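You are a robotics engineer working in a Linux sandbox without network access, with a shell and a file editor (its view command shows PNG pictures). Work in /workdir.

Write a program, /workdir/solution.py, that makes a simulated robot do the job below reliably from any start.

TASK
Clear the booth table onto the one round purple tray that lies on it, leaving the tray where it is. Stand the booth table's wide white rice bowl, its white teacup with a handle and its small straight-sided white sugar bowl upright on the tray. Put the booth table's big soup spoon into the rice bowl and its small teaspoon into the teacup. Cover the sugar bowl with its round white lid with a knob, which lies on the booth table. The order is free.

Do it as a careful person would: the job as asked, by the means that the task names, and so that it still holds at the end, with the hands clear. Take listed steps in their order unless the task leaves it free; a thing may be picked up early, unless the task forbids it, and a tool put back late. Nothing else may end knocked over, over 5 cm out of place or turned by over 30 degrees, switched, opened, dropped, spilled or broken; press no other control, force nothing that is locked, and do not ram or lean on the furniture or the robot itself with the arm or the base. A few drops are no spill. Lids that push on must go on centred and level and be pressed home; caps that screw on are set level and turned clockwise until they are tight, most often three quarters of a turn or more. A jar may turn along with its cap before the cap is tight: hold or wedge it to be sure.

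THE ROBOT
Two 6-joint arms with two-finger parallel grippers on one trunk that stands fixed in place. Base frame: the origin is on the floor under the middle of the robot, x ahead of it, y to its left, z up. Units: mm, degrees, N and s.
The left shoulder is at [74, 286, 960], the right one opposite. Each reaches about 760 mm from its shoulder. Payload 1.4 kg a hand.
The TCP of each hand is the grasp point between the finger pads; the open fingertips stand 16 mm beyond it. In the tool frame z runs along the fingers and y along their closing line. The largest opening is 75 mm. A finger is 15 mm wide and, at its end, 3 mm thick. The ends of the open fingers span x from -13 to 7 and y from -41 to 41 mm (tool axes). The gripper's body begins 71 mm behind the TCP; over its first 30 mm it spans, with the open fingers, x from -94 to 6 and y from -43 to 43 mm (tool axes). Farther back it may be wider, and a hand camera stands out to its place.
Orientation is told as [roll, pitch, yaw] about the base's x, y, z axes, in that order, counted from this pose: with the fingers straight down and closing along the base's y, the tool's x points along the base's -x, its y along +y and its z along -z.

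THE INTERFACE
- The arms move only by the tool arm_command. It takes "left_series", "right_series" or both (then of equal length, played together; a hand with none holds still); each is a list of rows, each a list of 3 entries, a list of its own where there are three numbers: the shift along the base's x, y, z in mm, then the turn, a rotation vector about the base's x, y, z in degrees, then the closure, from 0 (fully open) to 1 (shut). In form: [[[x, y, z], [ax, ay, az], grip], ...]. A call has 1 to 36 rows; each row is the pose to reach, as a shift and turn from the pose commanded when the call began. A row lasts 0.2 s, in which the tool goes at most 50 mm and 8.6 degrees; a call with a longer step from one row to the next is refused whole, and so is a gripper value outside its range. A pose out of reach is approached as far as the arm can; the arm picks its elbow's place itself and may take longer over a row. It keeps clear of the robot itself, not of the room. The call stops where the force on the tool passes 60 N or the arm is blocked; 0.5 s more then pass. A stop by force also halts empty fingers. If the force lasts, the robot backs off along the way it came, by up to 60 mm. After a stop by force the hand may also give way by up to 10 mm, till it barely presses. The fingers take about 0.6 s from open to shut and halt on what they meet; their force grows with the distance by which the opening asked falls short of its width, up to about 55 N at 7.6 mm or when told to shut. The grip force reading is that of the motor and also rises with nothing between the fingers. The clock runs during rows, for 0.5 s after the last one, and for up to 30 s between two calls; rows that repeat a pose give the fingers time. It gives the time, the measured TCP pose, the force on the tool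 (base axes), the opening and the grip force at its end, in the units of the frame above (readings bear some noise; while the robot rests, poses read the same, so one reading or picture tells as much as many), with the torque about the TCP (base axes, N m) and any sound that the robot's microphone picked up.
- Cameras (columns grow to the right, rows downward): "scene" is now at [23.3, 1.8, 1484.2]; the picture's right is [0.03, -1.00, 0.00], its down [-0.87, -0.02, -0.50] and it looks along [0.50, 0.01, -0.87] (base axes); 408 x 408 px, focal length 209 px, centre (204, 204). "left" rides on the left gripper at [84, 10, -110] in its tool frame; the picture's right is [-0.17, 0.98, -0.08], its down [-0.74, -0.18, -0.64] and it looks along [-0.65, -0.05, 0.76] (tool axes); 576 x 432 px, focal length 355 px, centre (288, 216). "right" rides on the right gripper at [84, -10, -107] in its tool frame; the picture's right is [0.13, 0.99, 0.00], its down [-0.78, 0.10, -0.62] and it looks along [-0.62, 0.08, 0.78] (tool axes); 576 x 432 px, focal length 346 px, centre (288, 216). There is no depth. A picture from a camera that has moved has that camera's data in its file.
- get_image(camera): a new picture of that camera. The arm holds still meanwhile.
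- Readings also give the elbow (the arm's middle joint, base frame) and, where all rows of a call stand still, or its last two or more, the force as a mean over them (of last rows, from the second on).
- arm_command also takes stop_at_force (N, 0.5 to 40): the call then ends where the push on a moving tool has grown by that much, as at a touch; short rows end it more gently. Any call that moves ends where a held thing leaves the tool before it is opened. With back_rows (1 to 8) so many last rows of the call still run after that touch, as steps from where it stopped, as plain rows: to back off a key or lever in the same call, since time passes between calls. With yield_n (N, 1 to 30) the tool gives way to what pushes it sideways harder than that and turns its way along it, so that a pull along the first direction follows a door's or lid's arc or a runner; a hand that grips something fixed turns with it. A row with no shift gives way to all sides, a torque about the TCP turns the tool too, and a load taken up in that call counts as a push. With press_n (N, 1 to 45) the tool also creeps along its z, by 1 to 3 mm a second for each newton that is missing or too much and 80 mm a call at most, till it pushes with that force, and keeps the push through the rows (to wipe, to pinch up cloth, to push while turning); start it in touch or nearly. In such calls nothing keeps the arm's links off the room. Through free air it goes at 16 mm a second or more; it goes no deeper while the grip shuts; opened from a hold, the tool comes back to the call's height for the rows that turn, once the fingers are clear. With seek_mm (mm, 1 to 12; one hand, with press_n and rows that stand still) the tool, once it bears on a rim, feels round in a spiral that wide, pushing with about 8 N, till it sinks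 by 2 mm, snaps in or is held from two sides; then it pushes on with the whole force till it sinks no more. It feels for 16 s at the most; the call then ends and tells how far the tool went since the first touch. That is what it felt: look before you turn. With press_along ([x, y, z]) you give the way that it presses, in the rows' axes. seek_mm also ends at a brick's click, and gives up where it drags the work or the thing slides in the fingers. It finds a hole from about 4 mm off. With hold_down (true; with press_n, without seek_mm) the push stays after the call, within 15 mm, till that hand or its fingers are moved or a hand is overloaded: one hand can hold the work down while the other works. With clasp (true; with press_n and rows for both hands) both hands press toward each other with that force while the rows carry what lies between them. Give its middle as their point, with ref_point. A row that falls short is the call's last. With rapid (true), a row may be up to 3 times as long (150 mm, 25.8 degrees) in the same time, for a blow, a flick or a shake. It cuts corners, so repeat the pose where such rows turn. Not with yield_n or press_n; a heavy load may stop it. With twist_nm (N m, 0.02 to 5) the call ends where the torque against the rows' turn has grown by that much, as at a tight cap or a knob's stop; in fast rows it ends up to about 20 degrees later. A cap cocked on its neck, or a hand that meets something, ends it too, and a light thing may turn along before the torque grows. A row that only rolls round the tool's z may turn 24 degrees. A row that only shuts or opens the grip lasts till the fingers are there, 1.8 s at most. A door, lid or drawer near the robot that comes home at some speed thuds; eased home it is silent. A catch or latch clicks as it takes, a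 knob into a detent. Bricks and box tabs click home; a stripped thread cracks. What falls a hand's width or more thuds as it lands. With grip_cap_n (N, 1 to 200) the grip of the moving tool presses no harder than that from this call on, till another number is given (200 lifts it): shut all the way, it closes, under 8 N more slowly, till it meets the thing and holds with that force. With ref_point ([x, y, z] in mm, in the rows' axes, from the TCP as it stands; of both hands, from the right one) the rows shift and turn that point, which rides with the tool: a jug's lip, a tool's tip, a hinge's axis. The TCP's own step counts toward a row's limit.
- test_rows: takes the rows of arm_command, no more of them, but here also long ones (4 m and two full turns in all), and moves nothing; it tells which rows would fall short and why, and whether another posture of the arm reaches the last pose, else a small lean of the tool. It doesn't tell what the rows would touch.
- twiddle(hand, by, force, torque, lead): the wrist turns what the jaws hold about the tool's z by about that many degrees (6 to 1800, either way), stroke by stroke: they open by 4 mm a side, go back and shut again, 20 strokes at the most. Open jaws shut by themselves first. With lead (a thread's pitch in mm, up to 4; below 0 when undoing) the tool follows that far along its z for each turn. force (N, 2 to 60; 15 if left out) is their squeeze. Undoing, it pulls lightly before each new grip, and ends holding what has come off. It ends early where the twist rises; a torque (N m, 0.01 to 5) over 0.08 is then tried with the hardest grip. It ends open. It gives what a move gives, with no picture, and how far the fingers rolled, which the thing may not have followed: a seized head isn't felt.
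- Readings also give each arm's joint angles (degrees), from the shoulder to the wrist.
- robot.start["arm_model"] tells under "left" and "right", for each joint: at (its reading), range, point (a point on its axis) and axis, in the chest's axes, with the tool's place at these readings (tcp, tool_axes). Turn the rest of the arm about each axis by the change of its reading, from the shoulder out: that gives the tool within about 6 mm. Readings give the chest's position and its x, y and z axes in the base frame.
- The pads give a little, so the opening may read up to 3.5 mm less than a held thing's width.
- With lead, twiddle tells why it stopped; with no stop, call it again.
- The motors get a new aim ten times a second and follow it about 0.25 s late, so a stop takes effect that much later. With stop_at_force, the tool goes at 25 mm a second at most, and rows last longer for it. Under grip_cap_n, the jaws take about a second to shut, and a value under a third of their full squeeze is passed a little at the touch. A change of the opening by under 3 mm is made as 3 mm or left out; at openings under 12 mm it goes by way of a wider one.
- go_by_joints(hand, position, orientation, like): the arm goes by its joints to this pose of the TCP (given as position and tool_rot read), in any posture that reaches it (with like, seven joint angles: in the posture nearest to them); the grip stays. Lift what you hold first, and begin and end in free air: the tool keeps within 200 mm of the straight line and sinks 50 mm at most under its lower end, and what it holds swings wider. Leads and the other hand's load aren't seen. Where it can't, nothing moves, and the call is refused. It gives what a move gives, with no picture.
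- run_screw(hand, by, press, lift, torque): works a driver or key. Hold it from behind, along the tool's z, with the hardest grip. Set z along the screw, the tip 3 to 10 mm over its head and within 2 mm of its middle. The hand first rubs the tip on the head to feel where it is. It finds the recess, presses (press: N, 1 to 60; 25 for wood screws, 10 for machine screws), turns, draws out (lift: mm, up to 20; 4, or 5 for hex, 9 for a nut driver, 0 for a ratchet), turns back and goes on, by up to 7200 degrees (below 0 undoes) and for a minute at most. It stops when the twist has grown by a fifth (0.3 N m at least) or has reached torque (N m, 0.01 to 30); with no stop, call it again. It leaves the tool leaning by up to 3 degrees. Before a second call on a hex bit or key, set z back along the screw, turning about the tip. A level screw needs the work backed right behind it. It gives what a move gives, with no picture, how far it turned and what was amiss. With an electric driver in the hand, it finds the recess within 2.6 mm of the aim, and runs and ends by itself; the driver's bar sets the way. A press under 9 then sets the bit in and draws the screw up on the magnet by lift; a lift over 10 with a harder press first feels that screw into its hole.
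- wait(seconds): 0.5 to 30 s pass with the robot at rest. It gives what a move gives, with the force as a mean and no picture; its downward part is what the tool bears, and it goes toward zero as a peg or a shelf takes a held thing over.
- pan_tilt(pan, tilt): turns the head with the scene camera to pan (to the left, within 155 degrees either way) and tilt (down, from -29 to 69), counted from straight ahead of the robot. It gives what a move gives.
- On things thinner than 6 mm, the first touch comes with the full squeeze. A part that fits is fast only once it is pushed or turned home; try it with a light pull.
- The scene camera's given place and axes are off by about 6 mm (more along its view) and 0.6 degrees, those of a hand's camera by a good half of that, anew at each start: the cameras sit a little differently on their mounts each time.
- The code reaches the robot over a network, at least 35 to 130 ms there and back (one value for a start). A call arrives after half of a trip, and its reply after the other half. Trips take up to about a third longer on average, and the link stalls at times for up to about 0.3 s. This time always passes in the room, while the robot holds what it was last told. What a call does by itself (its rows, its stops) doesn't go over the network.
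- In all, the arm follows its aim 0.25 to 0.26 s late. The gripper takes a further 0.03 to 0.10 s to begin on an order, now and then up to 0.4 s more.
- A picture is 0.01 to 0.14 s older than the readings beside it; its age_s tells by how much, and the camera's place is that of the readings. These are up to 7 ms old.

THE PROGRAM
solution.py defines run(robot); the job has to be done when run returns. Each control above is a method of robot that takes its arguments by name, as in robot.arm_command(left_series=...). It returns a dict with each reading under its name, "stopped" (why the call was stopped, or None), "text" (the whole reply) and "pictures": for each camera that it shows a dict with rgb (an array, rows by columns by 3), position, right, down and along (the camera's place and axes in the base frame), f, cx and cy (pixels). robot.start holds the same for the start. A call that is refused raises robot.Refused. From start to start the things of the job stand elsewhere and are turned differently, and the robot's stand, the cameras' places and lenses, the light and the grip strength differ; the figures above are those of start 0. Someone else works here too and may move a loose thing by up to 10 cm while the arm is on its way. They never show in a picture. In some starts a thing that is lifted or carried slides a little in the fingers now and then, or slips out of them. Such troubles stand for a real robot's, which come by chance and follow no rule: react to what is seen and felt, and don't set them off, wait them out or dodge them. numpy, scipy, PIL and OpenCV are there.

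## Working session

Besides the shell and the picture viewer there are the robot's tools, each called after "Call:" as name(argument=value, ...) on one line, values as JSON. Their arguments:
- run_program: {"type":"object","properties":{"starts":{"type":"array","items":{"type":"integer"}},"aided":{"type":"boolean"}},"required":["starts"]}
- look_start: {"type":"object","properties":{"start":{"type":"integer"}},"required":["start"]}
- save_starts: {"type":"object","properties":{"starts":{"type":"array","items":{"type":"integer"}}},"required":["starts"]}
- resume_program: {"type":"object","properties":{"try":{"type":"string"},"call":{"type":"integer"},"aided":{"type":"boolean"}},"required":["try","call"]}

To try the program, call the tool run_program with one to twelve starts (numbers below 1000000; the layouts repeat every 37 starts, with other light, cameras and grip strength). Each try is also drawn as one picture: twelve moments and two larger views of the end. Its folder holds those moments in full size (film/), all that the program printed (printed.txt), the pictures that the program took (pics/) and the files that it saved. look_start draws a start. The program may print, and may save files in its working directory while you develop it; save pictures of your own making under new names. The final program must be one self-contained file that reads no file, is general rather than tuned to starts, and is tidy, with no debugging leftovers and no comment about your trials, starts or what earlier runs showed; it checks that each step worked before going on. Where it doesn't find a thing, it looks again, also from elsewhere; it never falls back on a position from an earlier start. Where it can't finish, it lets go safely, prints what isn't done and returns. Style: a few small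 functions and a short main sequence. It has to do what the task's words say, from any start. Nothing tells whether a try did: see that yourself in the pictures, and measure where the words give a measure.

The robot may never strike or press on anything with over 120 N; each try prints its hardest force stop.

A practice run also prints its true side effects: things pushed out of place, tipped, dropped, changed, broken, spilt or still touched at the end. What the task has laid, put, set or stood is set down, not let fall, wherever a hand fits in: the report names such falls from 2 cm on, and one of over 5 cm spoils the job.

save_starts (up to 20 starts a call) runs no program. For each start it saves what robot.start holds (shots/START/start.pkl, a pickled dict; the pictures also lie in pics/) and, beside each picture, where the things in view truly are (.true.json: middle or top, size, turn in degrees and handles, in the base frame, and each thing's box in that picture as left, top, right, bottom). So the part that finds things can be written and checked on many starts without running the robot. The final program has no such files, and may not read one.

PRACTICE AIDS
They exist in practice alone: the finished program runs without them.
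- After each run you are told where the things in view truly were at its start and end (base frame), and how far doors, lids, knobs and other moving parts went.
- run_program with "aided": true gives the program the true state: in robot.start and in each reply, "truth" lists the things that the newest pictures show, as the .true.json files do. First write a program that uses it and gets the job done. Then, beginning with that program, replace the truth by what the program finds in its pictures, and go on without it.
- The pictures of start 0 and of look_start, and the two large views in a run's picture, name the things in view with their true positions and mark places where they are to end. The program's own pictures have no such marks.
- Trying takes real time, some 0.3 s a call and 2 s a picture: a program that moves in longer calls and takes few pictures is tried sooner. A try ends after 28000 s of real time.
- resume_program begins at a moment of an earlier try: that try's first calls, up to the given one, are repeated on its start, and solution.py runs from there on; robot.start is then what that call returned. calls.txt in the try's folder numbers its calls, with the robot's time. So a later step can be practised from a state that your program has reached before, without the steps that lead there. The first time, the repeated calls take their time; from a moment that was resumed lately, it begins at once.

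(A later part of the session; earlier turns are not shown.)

View /workdir/v/a.png

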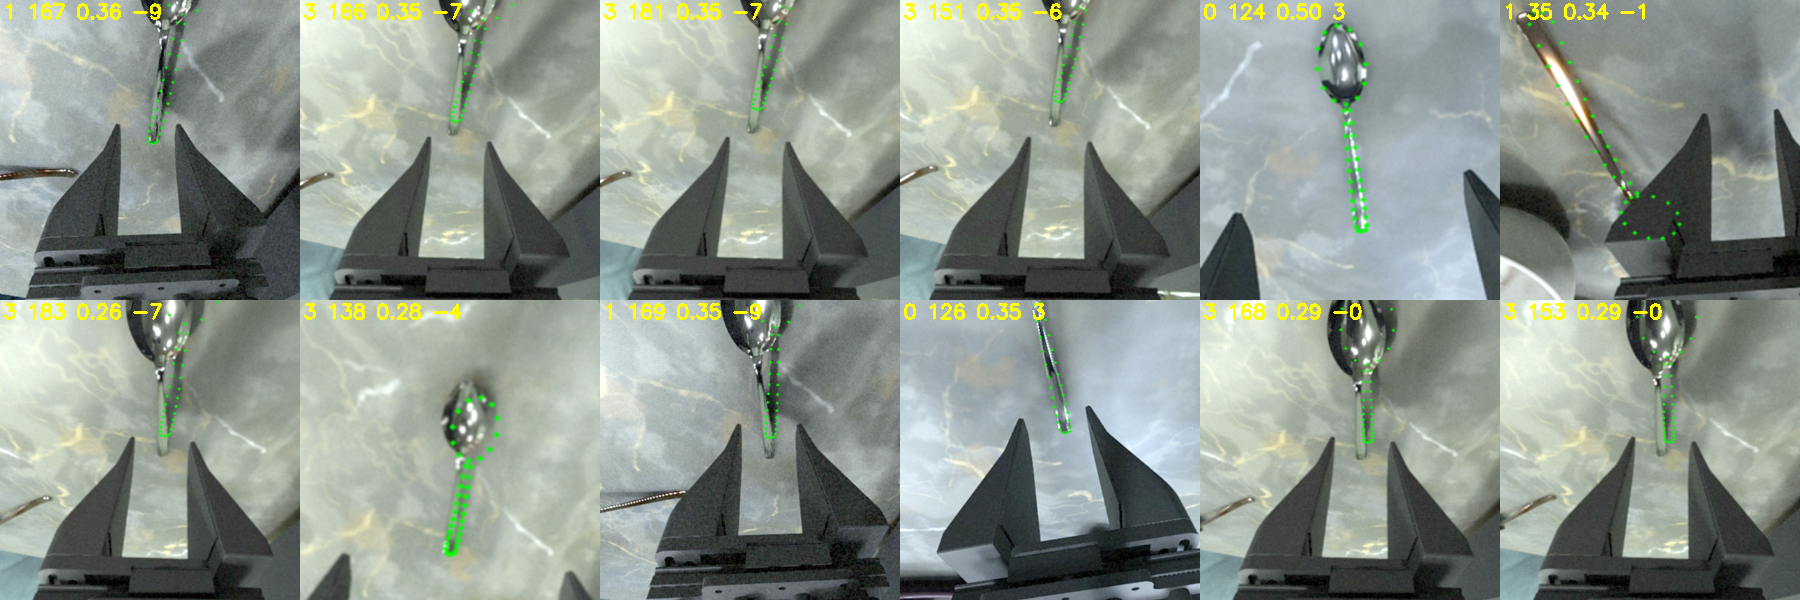

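```bash
cd /workdir && wc -l src/*.py && cat build.sh && cat src/a_head.py
```

```text
  223 src/a_head.py
  262 src/b_plan.py
   88 src/c_arm.py
  260 src/d_see.py
   50 src/dev.py
  365 src/e_job.py
 1248 total
cat src/{a_head,b_plan,d_see,c_arm,e_job,dev}.py $1 > solution.py && python3 -c "import runpy; runpy.run_path('solution.py')"
"""Clears the booth table onto its tray: three dishes, the sugar bowl's lid and two spoons.

Lengths are in mm, angles in degrees; poses are 4x4 matrices in the base frame.
"""
import itertools
from collections import Counter
from contextlib import suppress
from dataclasses import dataclass, field

import cv2
import numpy as np
from scipy import interpolate, ndimage, spatial
from scipy.spatial.transform import Rotation

UP = np.array([0.0, 0.0, 1.0])
SHOULDERS = {"left": np.array([60.0, 300.0, 960.0]), "right": np.array([60.0, -300.0, 960.0])}
SHOULDER_OUT, UPPER_ARM, FOREARM, WRIST, ELBOW_BEND = 20.0, 264.0, 252.2, 74.0, 13.76
WRIST_IN_TOOL = np.array([-44.0, 0.0, -166.3])
JOINT_LOW = np.array([-145.0, -85.0, 27.0, -85.5, -85.0, -115.0])
JOINT_HIGH = np.array([145.0, 115.0, 168.0, 85.5, 85.0, 115.0])
JOINT_LAG = np.array([0.22, 0.8, 0.4, 0.3, 0.33, 0.3])
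PLATE_MIDDLE, PLATE_HALF = np.array([40.0, 0.0, 873.0]), np.array([120.0, 415.0, 24.0])
MAX_OPENING, GRASP_OPENING, SAG = 75.0, 36.0, 1.5


@dataclass(frozen=True)
class Round:
    """A round thing: the radius, height and half thickness of its rim, its widest radius, its top,
    the slant of its wall at the rim, and its profile as (radius, height) from the foot up."""
    rim: float
    height: float
    lip: float
    radius: float
    top: float
    flare: float = 0.0
    profile: tuple = ()


@dataclass(frozen=True)
class Spoon:
    """A spoon lies along its x axis, head ahead; pitch and seat tell how it rests in its dish."""
    length: float
    top: float
    head: tuple
    handle: tuple
    grip_at: float
    pitch: float
    seat: tuple


SHAPES = {
    "tray": Round(200.0, 27.0, 2.0, 202.0, 29.0),
    "rice bowl": Round(60.3, 58.0, 2.0, 62.5, 60.0, 18.0, ((30, 5), (40, 12), (50, 23), (57.6, 37), (60.5, 48), (61.8, 56))),
    "teacup": Round(42.3, 60.2, 1.8, 44.0, 62.0, 5.0, ((25, 6), (31, 14), (37.5, 23), (40.6, 34), (42.1, 47), (43.3, 58))),
    "sugar bowl": Round(36.7, 63.0, 2.2, 44.5, 65.0, -10.0,
                        ((31.5, 4), (36.6, 11), (41.3, 19), (44.7, 29), (43.4, 40), (40.1, 51), (38.5, 60))),
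    "lid": Round(37.5, 8.5, 1.5, 39.0, 36.0, 0.0, ((38.5, 8.5), (31, 12.8), (20, 15.7), (8, 17.2), (5, 22), (8, 26.7))),
    "teaspoon": Spoon(140.0, 14.0, (22.0, 14.3), (4.2, 2.0), -30.0, 52.0, (2.0, 33.0)),
    "soup spoon": Spoon(177.0, 18.0, (23.5, 22.5), (5.5, 2.5), -42.0, 35.0, (5.0, 28.0)),
}
DISHES = ("rice bowl", "teacup", "sugar bowl")
SPOONS = ("teaspoon", "soup spoon")
HOMES = {"lid": "sugar bowl", "teaspoon": "teacup", "soup spoon": "rice bowl"}
JOB = DISHES + tuple(HOMES)
TABLE_HEIGHT, TRAY_FLOOR, TRAY_USABLE, TRAY_FLAT = 750.0, 4.0, 126.0, 146.0
LID_SEAT, KNOB_HEIGHT = 58.0, 31.0
LEAST_SCORE = {"tray": 0.25, "lid": 0.5, **dict.fromkeys(DISHES, 0.5), **dict.fromkeys(SPOONS, 0.38)}
LEAST_SPOT, CLOSE_UP = 0.4, 0.65
MAX_TRIES, MAX_STEPS = 6, 12


class Failed(Exception):
    """A step did not work."""


@dataclass
class World:
    """What is known: each thing's pose, the bare places on the table, and the tool poses that led to nothing."""
    poses: dict = field(default_factory=dict)
    bare: np.ndarray = field(default_factory=lambda: np.empty((0, 3)))
    failed: list = field(default_factory=list)

    @property
    def table(self):
        return self.poses["tray"][2, 3] if "tray" in self.poses else TABLE_HEIGHT

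    def is_raised(self, name):
        """Whether a lid or spoon is known to lie on or in a dish."""
        return name in self.poses and self.poses[name][2, 3] > self.table + 35

    def shift(self, by):
        """Each camera and posture sees the whole table a little elsewhere."""
        self.poses = {name: shifted(pose, by) for name, pose in self.poses.items()}
        self.bare = self.bare + by


# ---------------------------------------------------------------- geometry

def frame(xyz=(0.0, 0.0, 0.0), order="Z", *angles):
    """Poses from places and intrinsic Euler angles; the arguments broadcast."""
    xyz = np.asarray(xyz, float)
    *angles, _ = np.broadcast_arrays(*(angles or (0.0,)), xyz[..., 0])
    turn = Rotation.from_euler(order, np.stack(angles, -1).reshape(-1, len(order)), degrees=True)
    out = np.zeros(angles[0].shape + (4, 4))
    out[..., :3, :3] = turn.as_matrix().reshape(angles[0].shape + (3, 3))
    out[..., :3, 3], out[..., 3, 3] = xyz, 1.0
    return out


def tool(xyz, yaw, side, lean):
    """Tool poses: lean points the fingers away from the camera's side, side along their closing line."""
    return frame(xyz, "ZXY", yaw, side, 180.0 - np.asarray(lean))


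def tool_angles(pose):
    yaw, side, pitch = Rotation.from_matrix(pose[:3, :3]).as_euler("ZXY", degrees=True)
    return np.array([yaw, side, wrap(180.0 - pitch)])


def wrap(angle):
    return (angle + 180.0) % 360.0 - 180.0


def heading(vector):
    return np.degrees(np.arctan2(vector[..., 1], vector[..., 0]))


def level_vector(angle):
    angle = np.radians(angle)
    return np.stack([np.cos(angle), np.sin(angle), np.zeros_like(angle)], -1)


def norm(vector):
    return np.linalg.norm(vector, axis=-1)


def unit(vector):
    return vector / (norm(vector)[..., None] + 1e-9)


def place(pose):
    return pose[..., :3, 3]


def apart(a, b):
    """The level distance between two poses."""
    return norm(a[..., :2, 3] - b[..., :2, 3])


def shifted(pose, shift):
    out = np.array(pose)
    out[..., :3, 3] += shift
    return out


def carried(pose, points):
    """Points given in a pose's own axes, in the base frame."""
    return points @ np.swapaxes(pose[..., :3, :3], -1, -2) + pose[..., None, :3, 3]


def top_of(name, pose):
    """The middle of a rim, of the lid's knob or of a spoon."""
    return carried(pose, (8.0 if name in SPOONS else KNOB_HEIGHT if name == "lid" else SHAPES[name].height) * UP[None])[0]


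def turn_between(a, b):
    return Rotation.from_matrix(b[..., :3, :3] @ np.swapaxes(a[..., :3, :3], -1, -2)).as_rotvec(degrees=True)


def stepped(pose, shift, turn):
    out = shifted(pose, shift)
    out[:3, :3] = Rotation.from_rotvec(turn, degrees=True).as_matrix() @ pose[:3, :3]
    return out


def tilt_between(a, b):
    """The turn that brings the z axis of one pose to that of another."""
    axis = np.cross(a[:3, 2], b[:3, 2])
    return unit(axis) * np.degrees(np.arctan2(norm(axis), a[:3, 2] @ b[:3, 2]))


def combinations(*ranges):
    return [grid.ravel().astype(float) for grid in np.meshgrid(*ranges, indexing="ij")]


def grid(middle, reach, step, heights=(0,)):
    x, y, z = combinations(np.arange(-reach, reach + 1, step), np.arange(-reach, reach + 1, step), heights)
    return middle + np.column_stack([x, y, z])[np.hypot(x, y) <= reach]


def joints_of(hand, pose):
    """The joint angles for tool poses; beyond reach the elbow comes out straight."""
    x, y, z = (pose[..., :3, k] for k in range(3))
    wrist = place(pose) + pose[..., :3, :3] @ WRIST_IN_TOOL - SHOULDERS[hand]
    out = level_vector(heading(wrist))
    pitch = np.arctan2((z * out).sum(-1), z[..., 2]) % (2 * np.pi)
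    swing = np.arcsin(np.clip((z * np.cross(UP, out)).sum(-1), -1, 1))
    back = np.cos(pitch)[..., None] * out - np.sin(pitch)[..., None] * UP
    roll = np.arctan2((back * y).sum(-1), (back * x).sum(-1))
    far = norm(wrist[..., :2]) - SHOULDER_OUT - WRIST * np.sin(pitch)
    high = wrist[..., 2] - WRIST * np.cos(pitch)
    bend = np.arccos(np.clip((far ** 2 + high ** 2 - UPPER_ARM ** 2 - FOREARM ** 2) / (2 * UPPER_ARM * FOREARM), -1, 1))
    shoulder = np.arctan2(far, high) - np.arctan2(FOREARM * np.sin(bend), UPPER_ARM + FOREARM * np.cos(bend))
    elbow = bend + np.radians(ELBOW_BEND)
    return np.degrees(np.stack([np.radians(heading(wrist)), shoulder, elbow, pitch - shoulder - elbow, swing, roll], -1))


def pose_of(hand, joints):
    """The tool poses for joint angles."""
    base, shoulder, elbow, wrist, swing, roll = np.moveaxis(joints, -1, 0)
    return (frame(SHOULDERS[hand], "Z", base) @ frame((SHOULDER_OUT, 0, 0), "Y", shoulder)
            @ frame(UPPER_ARM * UP, "Y", elbow - ELBOW_BEND) @ frame(FOREARM * UP, "Y", wrist + ELBOW_BEND)
            @ frame(WRIST * UP, "XZ", -swing, -roll) @ frame(-WRIST_IN_TOOL))


def within_reach(hand, path):
    """The same poses, drawn toward the shoulder or tipped where a joint would pass its limit."""
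    pulls = np.arange(0, 160, 4.0)
    inward = level_vector(heading(SHOULDERS[hand] - place(path)))
    joints = joints_of(hand, np.array([shifted(path, pull * inward) for pull in pulls]))
    allowed = np.clip(joints, JOINT_LOW, JOINT_HIGH)
    best = (norm(joints - allowed) + pulls[:, None] / 10).argmin(0)
    return pose_of(hand, allowed[best, range(len(path))])
```

```bash
cd /workdir && cat src/b_plan.py
```

```text
# ---------------------------------------------------------------- planning

def hand_balls(opening):
    """Balls (x, y, z, radius in tool axes) that cover the hand; the first four are the fingers' ends."""
    fingers = [(-3, 2, 8, 8), (-6, 4, -8, 11), (-4, 9, -32, 14), (-24, 7, -32, 13), (-4, 13, -56, 17), (-40, 10, -56, 16)]
    balls = [(x, side * (opening / 2 + y), z, r) for x, y, z, r in fingers for side in (-1, 1)]
    balls += [(x, y, -82, 20) for x in (-76, -12) for y in (-28, 0, 28)]
    return np.array(balls + [(-44, 0, -125, 38), (-44, 0, -175, 42), (20, 0, -120, 12), (55, 0, -118, 14), (90, 0, -116, 24)], float)


def thing_balls(name):
    """Balls (x, y, z, radius in its own axes) that cover a thing."""
    shape = SHAPES[name]
    if name in SPOONS:
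        return np.array([(x * shape.length, 0, 9, 8) for x in np.linspace(-0.46, 0.4, 7)])
    ring = (shape.radius - 12) * level_vector(np.arange(0, 360, 30.0)) + (shape.top - 12) * UP
    foot = 18 * level_vector(np.arange(0, 360, 90.0)) + 12 * UP
    handle = [(57, 0, 45), (50, 0, 30)] if name == "teacup" else np.empty((0, 3))
    if name == "lid":
        ring[:, 2] = 12
    return np.pad(np.vstack([ring, foot, handle]), ((0, 0), (0, 1)), constant_values=12)


def gap_to(name, pose, points):
    """The distances of points from a thing."""
    local, shape = (points - place(pose)) @ pose[:3, :3], SHAPES[name]
    if name in SPOONS:
        local[..., 0] -= np.clip(local[..., 0], -shape.length / 2, shape.length / 2)
        return norm(local - 6 * UP) - 12
    out, over = norm(local[..., :2]) - shape.radius, local[..., 2] - shape.top
    if name == "tray":
        out = np.abs(out + 7) - 7
    gap = np.hypot(np.maximum(out, 0), np.maximum(over, 0)) + np.minimum(np.maximum(out, over), 0)
    return np.minimum(gap, norm(local - (52, 0, 41)) - 18) if name == "teacup" else gap


def plate_gap(points):
    return norm(np.maximum(np.abs(points - PLATE_MIDDLE) - PLATE_HALF, 0))


def clearance(world, pose, balls, skip=(), table=True):
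    """The least gap between balls that ride on each pose and the things, the table and the robot's plate."""
    points = carried(pose, balls[:, :3])
    gap = plate_gap(points) - 5
    if table:
        gap = np.minimum(gap, points[..., 2] - world.table + 8)
    for name, where in world.poses.items():
        if name not in skip:
            gap = np.minimum(gap, gap_to(name, where, points))
    return (gap - balls[:, 3]).min(-1)


def crowding(gap, least=6.0, ample=24.0):
    return np.where(gap < least, np.inf, 2.0 * (np.maximum(ample - gap, 0) / (ample - least)) ** 2)


def strain(hand, pose):
    """How near to the joints' limits tool poses are; infinite beyond them."""
    joints = joints_of(hand, pose)
    room = np.minimum(joints - JOINT_LOW, JOINT_HIGH - joints)
    return np.where(room.min(-1) < 0, np.inf, (np.maximum(1 - room / (10, 10, 25, 8, 20, 10), 0) ** 2).sum(-1))


def doubt(world, poses):
    """A cost for tool poses like those that have led to nothing."""
    return sum(1.5 * np.exp(-((poses - pose)[..., :3, :3] ** 2).sum((-1, -2)) / 0.4 - (apart(poses, pose) / 70) ** 2)
               for pose in world.failed)


def hand_cost(world, hand, name, poses):
    """The cost of tool poses in which a hand takes or leaves the named thing."""
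    cost = strain(hand, poses) + 0.3 * strain(hand, shifted(poses, 30 * UP)) + doubt(world, poses)
    fit = np.isfinite(cost)
    balls = hand_balls(GRASP_OPENING)
    cost[fit] += crowding(np.minimum(clearance(world, poses[fit], balls[4:], (name,)),
                                     clearance(world, poses[fit], balls[:4], (name, HOMES.get(name)), table=False)))
    return cost


def holds_of(name):
    """The ways to hold a thing, as tool poses in its own axes, and their costs."""
    shape = SHAPES[name]
    if name in SPOONS:
        along, yaw, lean = combinations((-15, 0, 22, 44), (0, 180), (-50, -40, -28, -14, 0, 10, 20, 30, 38))
        holds = tool((shape.grip_at + along)[:, None] * (1, 0, 0) + 7 * UP, yaw, 0, lean) @ frame((3, 0, -10))
        return holds, (lean / 35) ** 2 + (along / 20) ** 2
    if name == "lid":
        yaw, lean = combinations(range(0, 360, 15), range(-30, 56, 5))
        return tool(KNOB_HEIGHT * UP, yaw, 0, lean) @ frame((3, 0, -8)), (lean / 40) ** 2
    around, flip, lean = combinations(range(0, 360, 15), (-1, 1), (-25, -12, 0, 10, 20, 28, 35, 42, 48))
    point = (shape.rim - 6 * np.tan(np.radians(shape.flare))) * level_vector(around) + (shape.top - 6) * UP
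    by_handle = (name == "teacup") & (np.abs(wrap(around)) < 60)
    return tool(point, around + 90 * flip, flip * shape.flare, lean) @ frame((4, 0, 0)), np.where(by_handle, np.inf, (lean / 40) ** 2)


def grasps_of(name):
    """For each hold (columns) the tool poses that lead to it, and their costs: a spoon turns in line as the fingers shut."""
    holds, costs = holds_of(name)
    skew, roll = combinations(*(((0, -20, 20, -35, 35), (0, -15, 15, -28, 28)) if name in SPOONS else ((0,), (0,))))
    pinch = carried(holds, np.array([(-3, 0, 10)]))[:, 0]
    grasps = frame(pinch, "ZX", skew[:, None], roll[:, None]) @ frame(-pinch) @ holds
    return grasps, costs / 2 + ((skew / 15) ** 2 + (roll / 10) ** 2)[:, None]


def load_cost(world, name, poses):
    """The cost of leaving a thing in these poses, by how close it comes to others."""
    gap = clearance(world, poses, thing_balls(name), (name, HOMES.get(name)), table=False)
    return 0.3 * crowding(gap, 3.0, 15.0)


def seats_in(name, dish):
    """The poses in which a lid or spoon may be left on or in the dish with this pose, and their costs."""
    if name == "lid":
        yaw = np.arange(0, 360, 15.0)
        return frame(place(dish) + LID_SEAT * UP, "Z", yaw), np.zeros(len(yaw))
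    shape = SHAPES[name]
    yaw, steeper, roll = combinations(range(0, 360, 15), (0, 10), range(-60, 61, 15))
    head = place(dish) + shape.seat[0] * level_vector(yaw) + shape.seat[1] * UP
    poses = frame(head, "ZYX", yaw, shape.pitch + steeper, roll) @ frame((shape.head[0] - shape.length / 2, 0, -6))
    return poses, (roll / 35) ** 2 + steeper / 20


def standing(points, step=15):
    """Upright poses at these points, turned every way."""
    return frame(np.reshape(points, (-1, 1, 3)), "Z", np.arange(0, 360.0, step)).reshape(-1, 4, 4)


def pair_costs(world, hand, name, poses):
    """The costs of each hold (columns) on the thing in each of these poses (rows)."""
    holds, cost = holds_of(name)
    return hand_cost(world, hand, name, poses[:, None] @ holds) + cost / 2


@dataclass
class Move:
    """One hand takes a thing with a grasp, carries it with a hold and leaves it in the goal pose."""
    cost: float
    name: str
    hand: str
    grasp: np.ndarray
    hold: np.ndarray
    goal: np.ndarray
    final: bool


RELAY_COST = 3.0


def plan_move(world, name, goals, goal_costs):
    """The best move to one of the goals, or else to a bare place from which a hand can take it there."""
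    holds, (ways, way_costs), moves, grasps, take, leave = holds_of(name)[0], grasps_of(name), [], {}, {}, {}
    goal_costs = (goal_costs + load_cost(world, name, goals))[:, None]
    too_low = np.where((name in SPOONS) & (carried(holds, np.array([(-3, 0, 10)]))[:, 0, 0] > -25), np.inf, 0)
    for hand in SHOULDERS:
        costs = hand_cost(world, hand, name, world.poses[name] @ ways) + way_costs
        grasps[hand], take[hand] = ways[costs.argmin(0), range(len(holds))], costs.min(0)
        leave[hand] = pair_costs(world, hand, name, goals) + goal_costs + too_low
        total = take[hand] + leave[hand]
        goal, k = np.unravel_index(total.argmin(), total.shape)
        moves.append(Move(total.min(), name, hand, grasps[hand][k], holds[k], goals[goal], True))
    if min(move.cost for move in moves) > RELAY_COST + min(cost.min() for cost in leave.values()) and len(world.bare):
        stops = standing(world.bare, 30 if name in SPOONS else 90)
        there = {hand: pair_costs(world, hand, name, stops) for hand in SHOULDERS}
        onward = np.min([(there[hand] + leave[hand].min(0)).min(1) for hand in SHOULDERS], 0)
        onward = 1.2 * onward + crowding(clearance(world, stops, thing_balls(name), (name,), table=False), 20.0, 60.0)
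        for hand in SHOULDERS:
            total = take[hand] + 0.3 * there[hand] + (onward + apart(stops, world.poses[name]) / 500)[:, None]
            stop, k = np.unravel_index(total.argmin(), total.shape)
            moves.append(Move(total.min() + RELAY_COST, name, hand, grasps[hand][k], holds[k], stops[stop], False))
    return min(moves, key=lambda move: move.cost)


def slot_costs(world, dish, slots):
    """How hard it is to stand a dish at each slot and to bring its lid or spoon there."""
    bare, total = World({"tray": world.poses["tray"]}), 0.0
    extra = next(name for name, home in HOMES.items() if home == dish)
    seats, seat_costs = seats_in(extra, np.eye(4))
    every = len(seats) if extra == "lid" else 2
    for name, goals, costs in ((dish, np.eye(4)[None], np.zeros(1)), (extra, seats[::every], seat_costs[::every])):
        poses, options = (frame(slots)[:, None] @ goals).reshape(-1, 4, 4), []
        for hand in SHOULDERS:
            take = pair_costs(bare, hand, name, world.poses[name][None])[0] if name in world.poses else np.zeros(1)
            take = np.minimum(take if name in SPOONS else take.min(), RELAY_COST)
            leave = (pair_costs(bare, hand, name, poses) + take).min(1)
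            options.append((leave.reshape(len(slots), -1) + costs).min(1))
        total = total + np.min(options, 0) * (2.0 if name == "lid" else 1.0)
    return total


def tray_slots(world):
    """The places on the half of the tray that faces the robot."""
    middle = place(world.poses["tray"])
    angle, out = combinations(np.arange(-110, 111, 10), (TRAY_USABLE, 100, 70, 35))
    return middle + out[:, None] * level_vector(heading(-middle) + angle) + TRAY_FLOOR * UP


def share_tray(world, dishes):
    """A place for every known dish: a slot for the named ones, clear of the others and easy to reach."""
    slots = tray_slots(world)
    options = {dish: slots if dish in dishes else place(world.poses[dish])[None] for dish in DISHES if dish in world.poses}
    index = dict(zip(options, np.ix_(*(range(len(places)) for places in options.values()))))
    total = sum(slot_costs(world, dish, slots)[index[dish]] for dish in dishes)
    for a, b in itertools.combinations(options, 2):
        if a in dishes or b in dishes:
            gap = norm(options[a][index[a]] - options[b][index[b]]) - SHAPES[a].radius - SHAPES[b].radius
            total = total + crowding(gap, 14.0, 45.0)
    if not np.isfinite(total.min()):
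        raise Failed("there is no room within reach on the tray")
    return {dish: options[dish][k] for dish, k in zip(options, np.unravel_index(total.argmin(), total.shape))}


def plan_dish(world, dishes):
    """The next move of a dish toward the tray; the one that will stand between the others goes first."""
    slots = share_tray(world, dishes)
    middle = np.mean(list(slots.values()), 0)
    moves = [plan_move(world, dish, standing(slots[dish]), 0.0) for dish in dishes]
    return min(moves, key=lambda move: move.cost + norm(slots[move.name] - middle) / 20)


def arc(hand, start, end, height):
    """Poses from start to end that swing round the shoulder at this height at least, without tipping the hand."""
    def terms(pose):
        offset = place(pose) - SHOULDERS[hand]
        yaw, side, lean = tool_angles(pose)
        return np.array([heading(offset), norm(offset[:2]), pose[2, 3], wrap(yaw - heading(offset)), side, lean])

    corners = np.array([terms(start), terms(start), terms(end), terms(end)])
    corners[1:3, 2] = np.maximum(corners[1:3, 2], height)
    way = np.vstack([np.linspace(corners[k], corners[k + 1], count) for k, count in enumerate((8, 48, 8))])
    points = SHOULDERS[hand] * (1, 1, 0) + way[:, 1:2] * level_vector(way[:, 0]) + way[:, 2:3] * UP
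    return within_reach(hand, tool(points, way[:, 0] + way[:, 3], way[:, 4], way[:, 5]))


def plan_path(world, hand, start, end, balls, skip=()):
    """The lowest arc on which the hand and its load keep clear of everything."""
    best, best_gap = None, -np.inf
    for height in np.arange(min(start[2, 3], end[2, 3]), 1101.0, 10.0):
        path = arc(hand, start, end, height)
        gaps = clearance(world, path, balls, skip)
        ends = min(gaps[:8].min() - min(gaps[0], 20), gaps[-8:].min() - min(gaps[-1], 20)) + 28
        gap = min(gaps[8:-8].min(), ends)
        if gap > best_gap + 1:
            best, best_gap = path, gap
        if gap > 22:
            break
    if best_gap < 3:
        raise Failed("no clear way for the %s hand" % hand)
    return best


def plan_look(world, hand, sight, point, like=None):
    """The cost and pose in which a hand's camera sees a point well; sight is its line of view in tool axes."""
    yaw, side, lean = combinations(range(0, 360, 15), range(-40, 41, 10), range(-30, 41, 10))
    poses = tool(point, yaw, side, lean) @ frame(-sight[1])
    line = carried(poses, np.linspace(*sight, 12))
    cost = (0.3 * strain(hand, poses) + doubt(world, poses) + 3 * (1 + unit(line[:, -1] - line[:, 0])[:, 2])
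            + crowding(clearance(world, poses, hand_balls(MAX_OPENING)), 15.0, 40.0)
            + crowding(plate_gap(line).min(1), 10.0, 60.0))
    if like is not None:
        cost += (norm(turn_between(like, poses)) / 45) ** 2
    return cost.min(), poses[cost.argmin()]
```

```bash
cd /workdir && cat src/c_arm.py src/dev.py
```

```text
# ---------------------------------------------------------------- moving

class Arm:
    """One arm, with the pose that it is told to take (aim) and the one that it reads (pose)."""

    def __init__(self, robot, hand):
        self.robot, self.hand, self.opening = robot, hand, MAX_OPENING
        self.read(robot.start)
        self.aim = self.bound_for = self.pose
        camera = robot.start["pictures"][hand]
        beside_fingers = unit(np.array(camera["along"]) - 0.23 * np.array(camera["down"]))
        self.sight = carried(np.linalg.inv(self.pose), camera["position"] + np.outer((0, 290), beside_fingers))

    def read(self, reply):
        self.pose = frame(reply[self.hand + "_position"], "xyz", *reply[self.hand + "_tool_rot"]) @ tool((0, 0, 0), 0, 0, 0)
        self.width, self.elbow = reply[self.hand + "_grip_width"], np.array(reply[self.hand + "_elbow"])

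    def holds(self):
        return self.opening == 0 and self.width > 0.8

    def view(self):
        return View(self.robot.get_image(camera=self.hand)["pictures"][self.hand], hand_hulls(self.pose, self.width))

    def hulls(self):
        """The corners of convex bodies that cover the arm."""
        joints = [SHOULDERS[self.hand], self.elbow, carried(self.pose, 1.4 * WRIST_IN_TOOL[None])[0], place(self.pose)]
        boxes = [box_corners(joint - 40, joint + 40) for joint in joints]
        return [np.vstack(pair) for pair in zip(boxes, boxes[1:])]

    def send(self, poses):
        """One call with a row for each pose; a stop ends the step."""
        rows = [[(place(pose) - place(self.aim)).tolist(), turn_between(self.aim, pose).tolist(),
                 1 - self.opening / MAX_OPENING] for pose in poses]
        try:
            reply = self.robot.arm_command(**{self.hand + "_series": rows})
        except self.robot.Refused as refusal:
            raise Failed("the %s arm refused: %s" % (self.hand, refusal)) from None
        self.read(reply)
        self.aim = poses[-1]
        if reply["stopped"] or "out of reach" in reply["text"] or norm(place(self.aim) - place(self.pose)) > 45:
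            self.aim = self.pose
            raise Failed("the %s arm stopped: %s" % (self.hand, reply["stopped"] or "it fell short"))

    def follow(self, path, pace):
        """Moves the aim along the poses, gently at both ends."""
        path = np.concatenate([self.aim[None], path])
        shifts, turns = np.diff(place(path), axis=0), turn_between(path[:-1], path[1:])
        length = np.r_[0, np.cumsum(np.maximum(norm(shifts) / 46, norm(turns) / 8.2) / pace + 1e-9)]
        count = int(np.ceil(length[-1])) + 2
        speed = np.minimum(np.minimum(np.arange(count), np.arange(count)[::-1]) + 1, 3)
        marks = np.interp(np.cumsum(speed) / speed.sum() * length[-1], length, np.arange(len(path)))
        legs = np.minimum(marks.astype(int), len(shifts) - 1)
        poses = [stepped(path[k], part * shifts[k], part * turns[k]) for k, part in zip(legs, marks - legs)]
        for first in range(0, count, 36):
            self.send(poses[first:first + 36])

    def ease(self, target, pace=0.2):
        """Goes straight to a pose close by, with each joint's aim ahead by as much as friction holds it back."""
        now, aim, goal = joints_of(self.hand, np.array([self.pose, self.aim, *within_reach(self.hand, target[None])]))
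        moves = np.minimum(np.abs(goal - now) / 0.15, 1)
        lead = moves * np.sign(goal - now) * JOINT_LAG + (1 - moves) * np.clip(aim - now, -JOINT_LAG, JOINT_LAG)
        self.follow(shifted(pose_of(self.hand, goal + lead), SAG * UP)[None], pace)

    def travel(self, world, target, load=(), skip=(), pace=1.0):
        self.bound_for = target
        balls = np.vstack([hand_balls(max(self.width, self.opening)), *load])
        self.follow(plan_path(world, self.hand, self.aim, target, balls, skip), pace)

    def grip(self, opening):
        self.opening = min(opening, MAX_OPENING)
        self.send([self.aim] * 3)

    def let_go(self, away):
        self.grip(self.width + 16)
        self.ease(shifted(self.pose, away))

    def touch_down(self, target, beyond, step=4.0):
        """Sinks to the target and at most so far beyond it; tells whether the hand came to bear on something."""
        least = np.inf
        for height in np.arange(4 * step, -beyond - 1, -step):
            self.ease(shifted(target, height * UP))
            behind = self.pose[2, 3] - target[2, 3] - height
            least = min(least, behind, 2.0)
            if behind > least + 5.0:
                return True
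        return False


# ---------------------------------------------------------------- dev helpers
import pickle, os, time, traceback
np.set_printoptions(precision=1, suppress=True, linewidth=200)
NAMES={'used rice bowl':'rice bowl','used teacup':'teacup','sugar bowl':'sugar bowl','sugar bowl lid':'lid','used soup spoon':'soup spoon','teaspoon':'teaspoon','tray':'tray','serving tray':'tray'}
class Spy:
    def __init__(s,robot):
        s.r=robot; s.start=robot.start; s.Refused=robot.Refused; s.T={}; s.log=[]; s.last=robot.start; s.tag=''; s.n=0; s.trace=open('trace.txt','w'); s.note(robot.start); s.t0=time.time()
    def note(s,d):
        for t in d.get('truth',[]) or []:
            if t['name'] in NAMES: s.T[NAMES[t['name']]]=t
    def __getattr__(s,k):
        def f(**kw):
            d=getattr(s.r,k)(**kw); s.note(d); s.n+=1
            if k=='get_image':
                c=kw['camera']; p=dict(d['pictures'][c]); p.pop('rgb')
                s.log.append({**{a:b for a,b in s.last.items() if a not in('pictures','text')},'pictures':{c:p},'cam':c,'tag':s.tag,'T':dict(s.T),'n':s.n,'found':[]})
                print(s.n,'image',c,s.tag,file=s.trace)
            elif 'left_position' in d:
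                s.last=d
                for h in ('left','right'):
                    if h+'_series' in kw:
                        extra=[l for l in d['text'].split('\n') if not l.startswith(('left_','right_','time','chest','head','left joints','right joints'))]
                        print(s.n,d['time'],h[0],len(kw[h+'_series']),np.array(kw[h+'_series'][-1][0]),d[h+'_position'],d[h+'_tool_rot'],'F',d[h+'_wrist_force'],'w',d[h+'_grip_width'],d[h+'_grip_force'],extra or '',file=s.trace)
                        if extra: print('  !!',s.n,str(extra)[:200])
            s.trace.flush()
            return d
        return f
    def show(s,n):
        t=s.T.get(n); return t and (t.get('centre'),t['yaw'],t.get('tilt'),t.get('foot_top_z'))
    def save(s): pickle.dump(s.log,open('log.pkl','wb'))
def say(*a):
    print('#',SPY.n,*a,file=SPY.trace)
    if a[0] not in('MOVE','   lid at'): print(SPY.n,*a)
def note(what,name,score,pose,view=None):
    if pose is None: return print('#  ',what,name,'none',file=SPY.trace)
    print('#  ',SPY.n,what,name,'%.2f'%score,carried(pose,SHAPES[name].top/2*UP[None])[0],'yaw %.0f'%heading(pose[:3,0]),'tilt',tilt_between(np.eye(4),pose)[:2],SPY.show(name) or '',file=SPY.trace)
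    if view is not None or what=='survey':
        SPY.log[-1]['found'].append((name,pose.copy(),score,what)); SPY.log[-1]['tag']+='%s %s %.2f '%(what,name,score)
def true_pose(name,t,z):
    c=np.array(t.get('centre',t.get('top'))); c[2]=t['foot_top_z'][0] if 'foot_top_z' in t else z
    if name=='teacup': c-=13*level_vector(t['yaw'])
    return frame(c,'Z',t['yaw'])
_run=globals().get('run')
def run(robot):
    global SPY
    SPY=Spy(robot)
    try: globals().get('main',_run)(SPY)
    finally: SPY.save(); print('real %.0fs'%(time.time()-SPY.t0))
```

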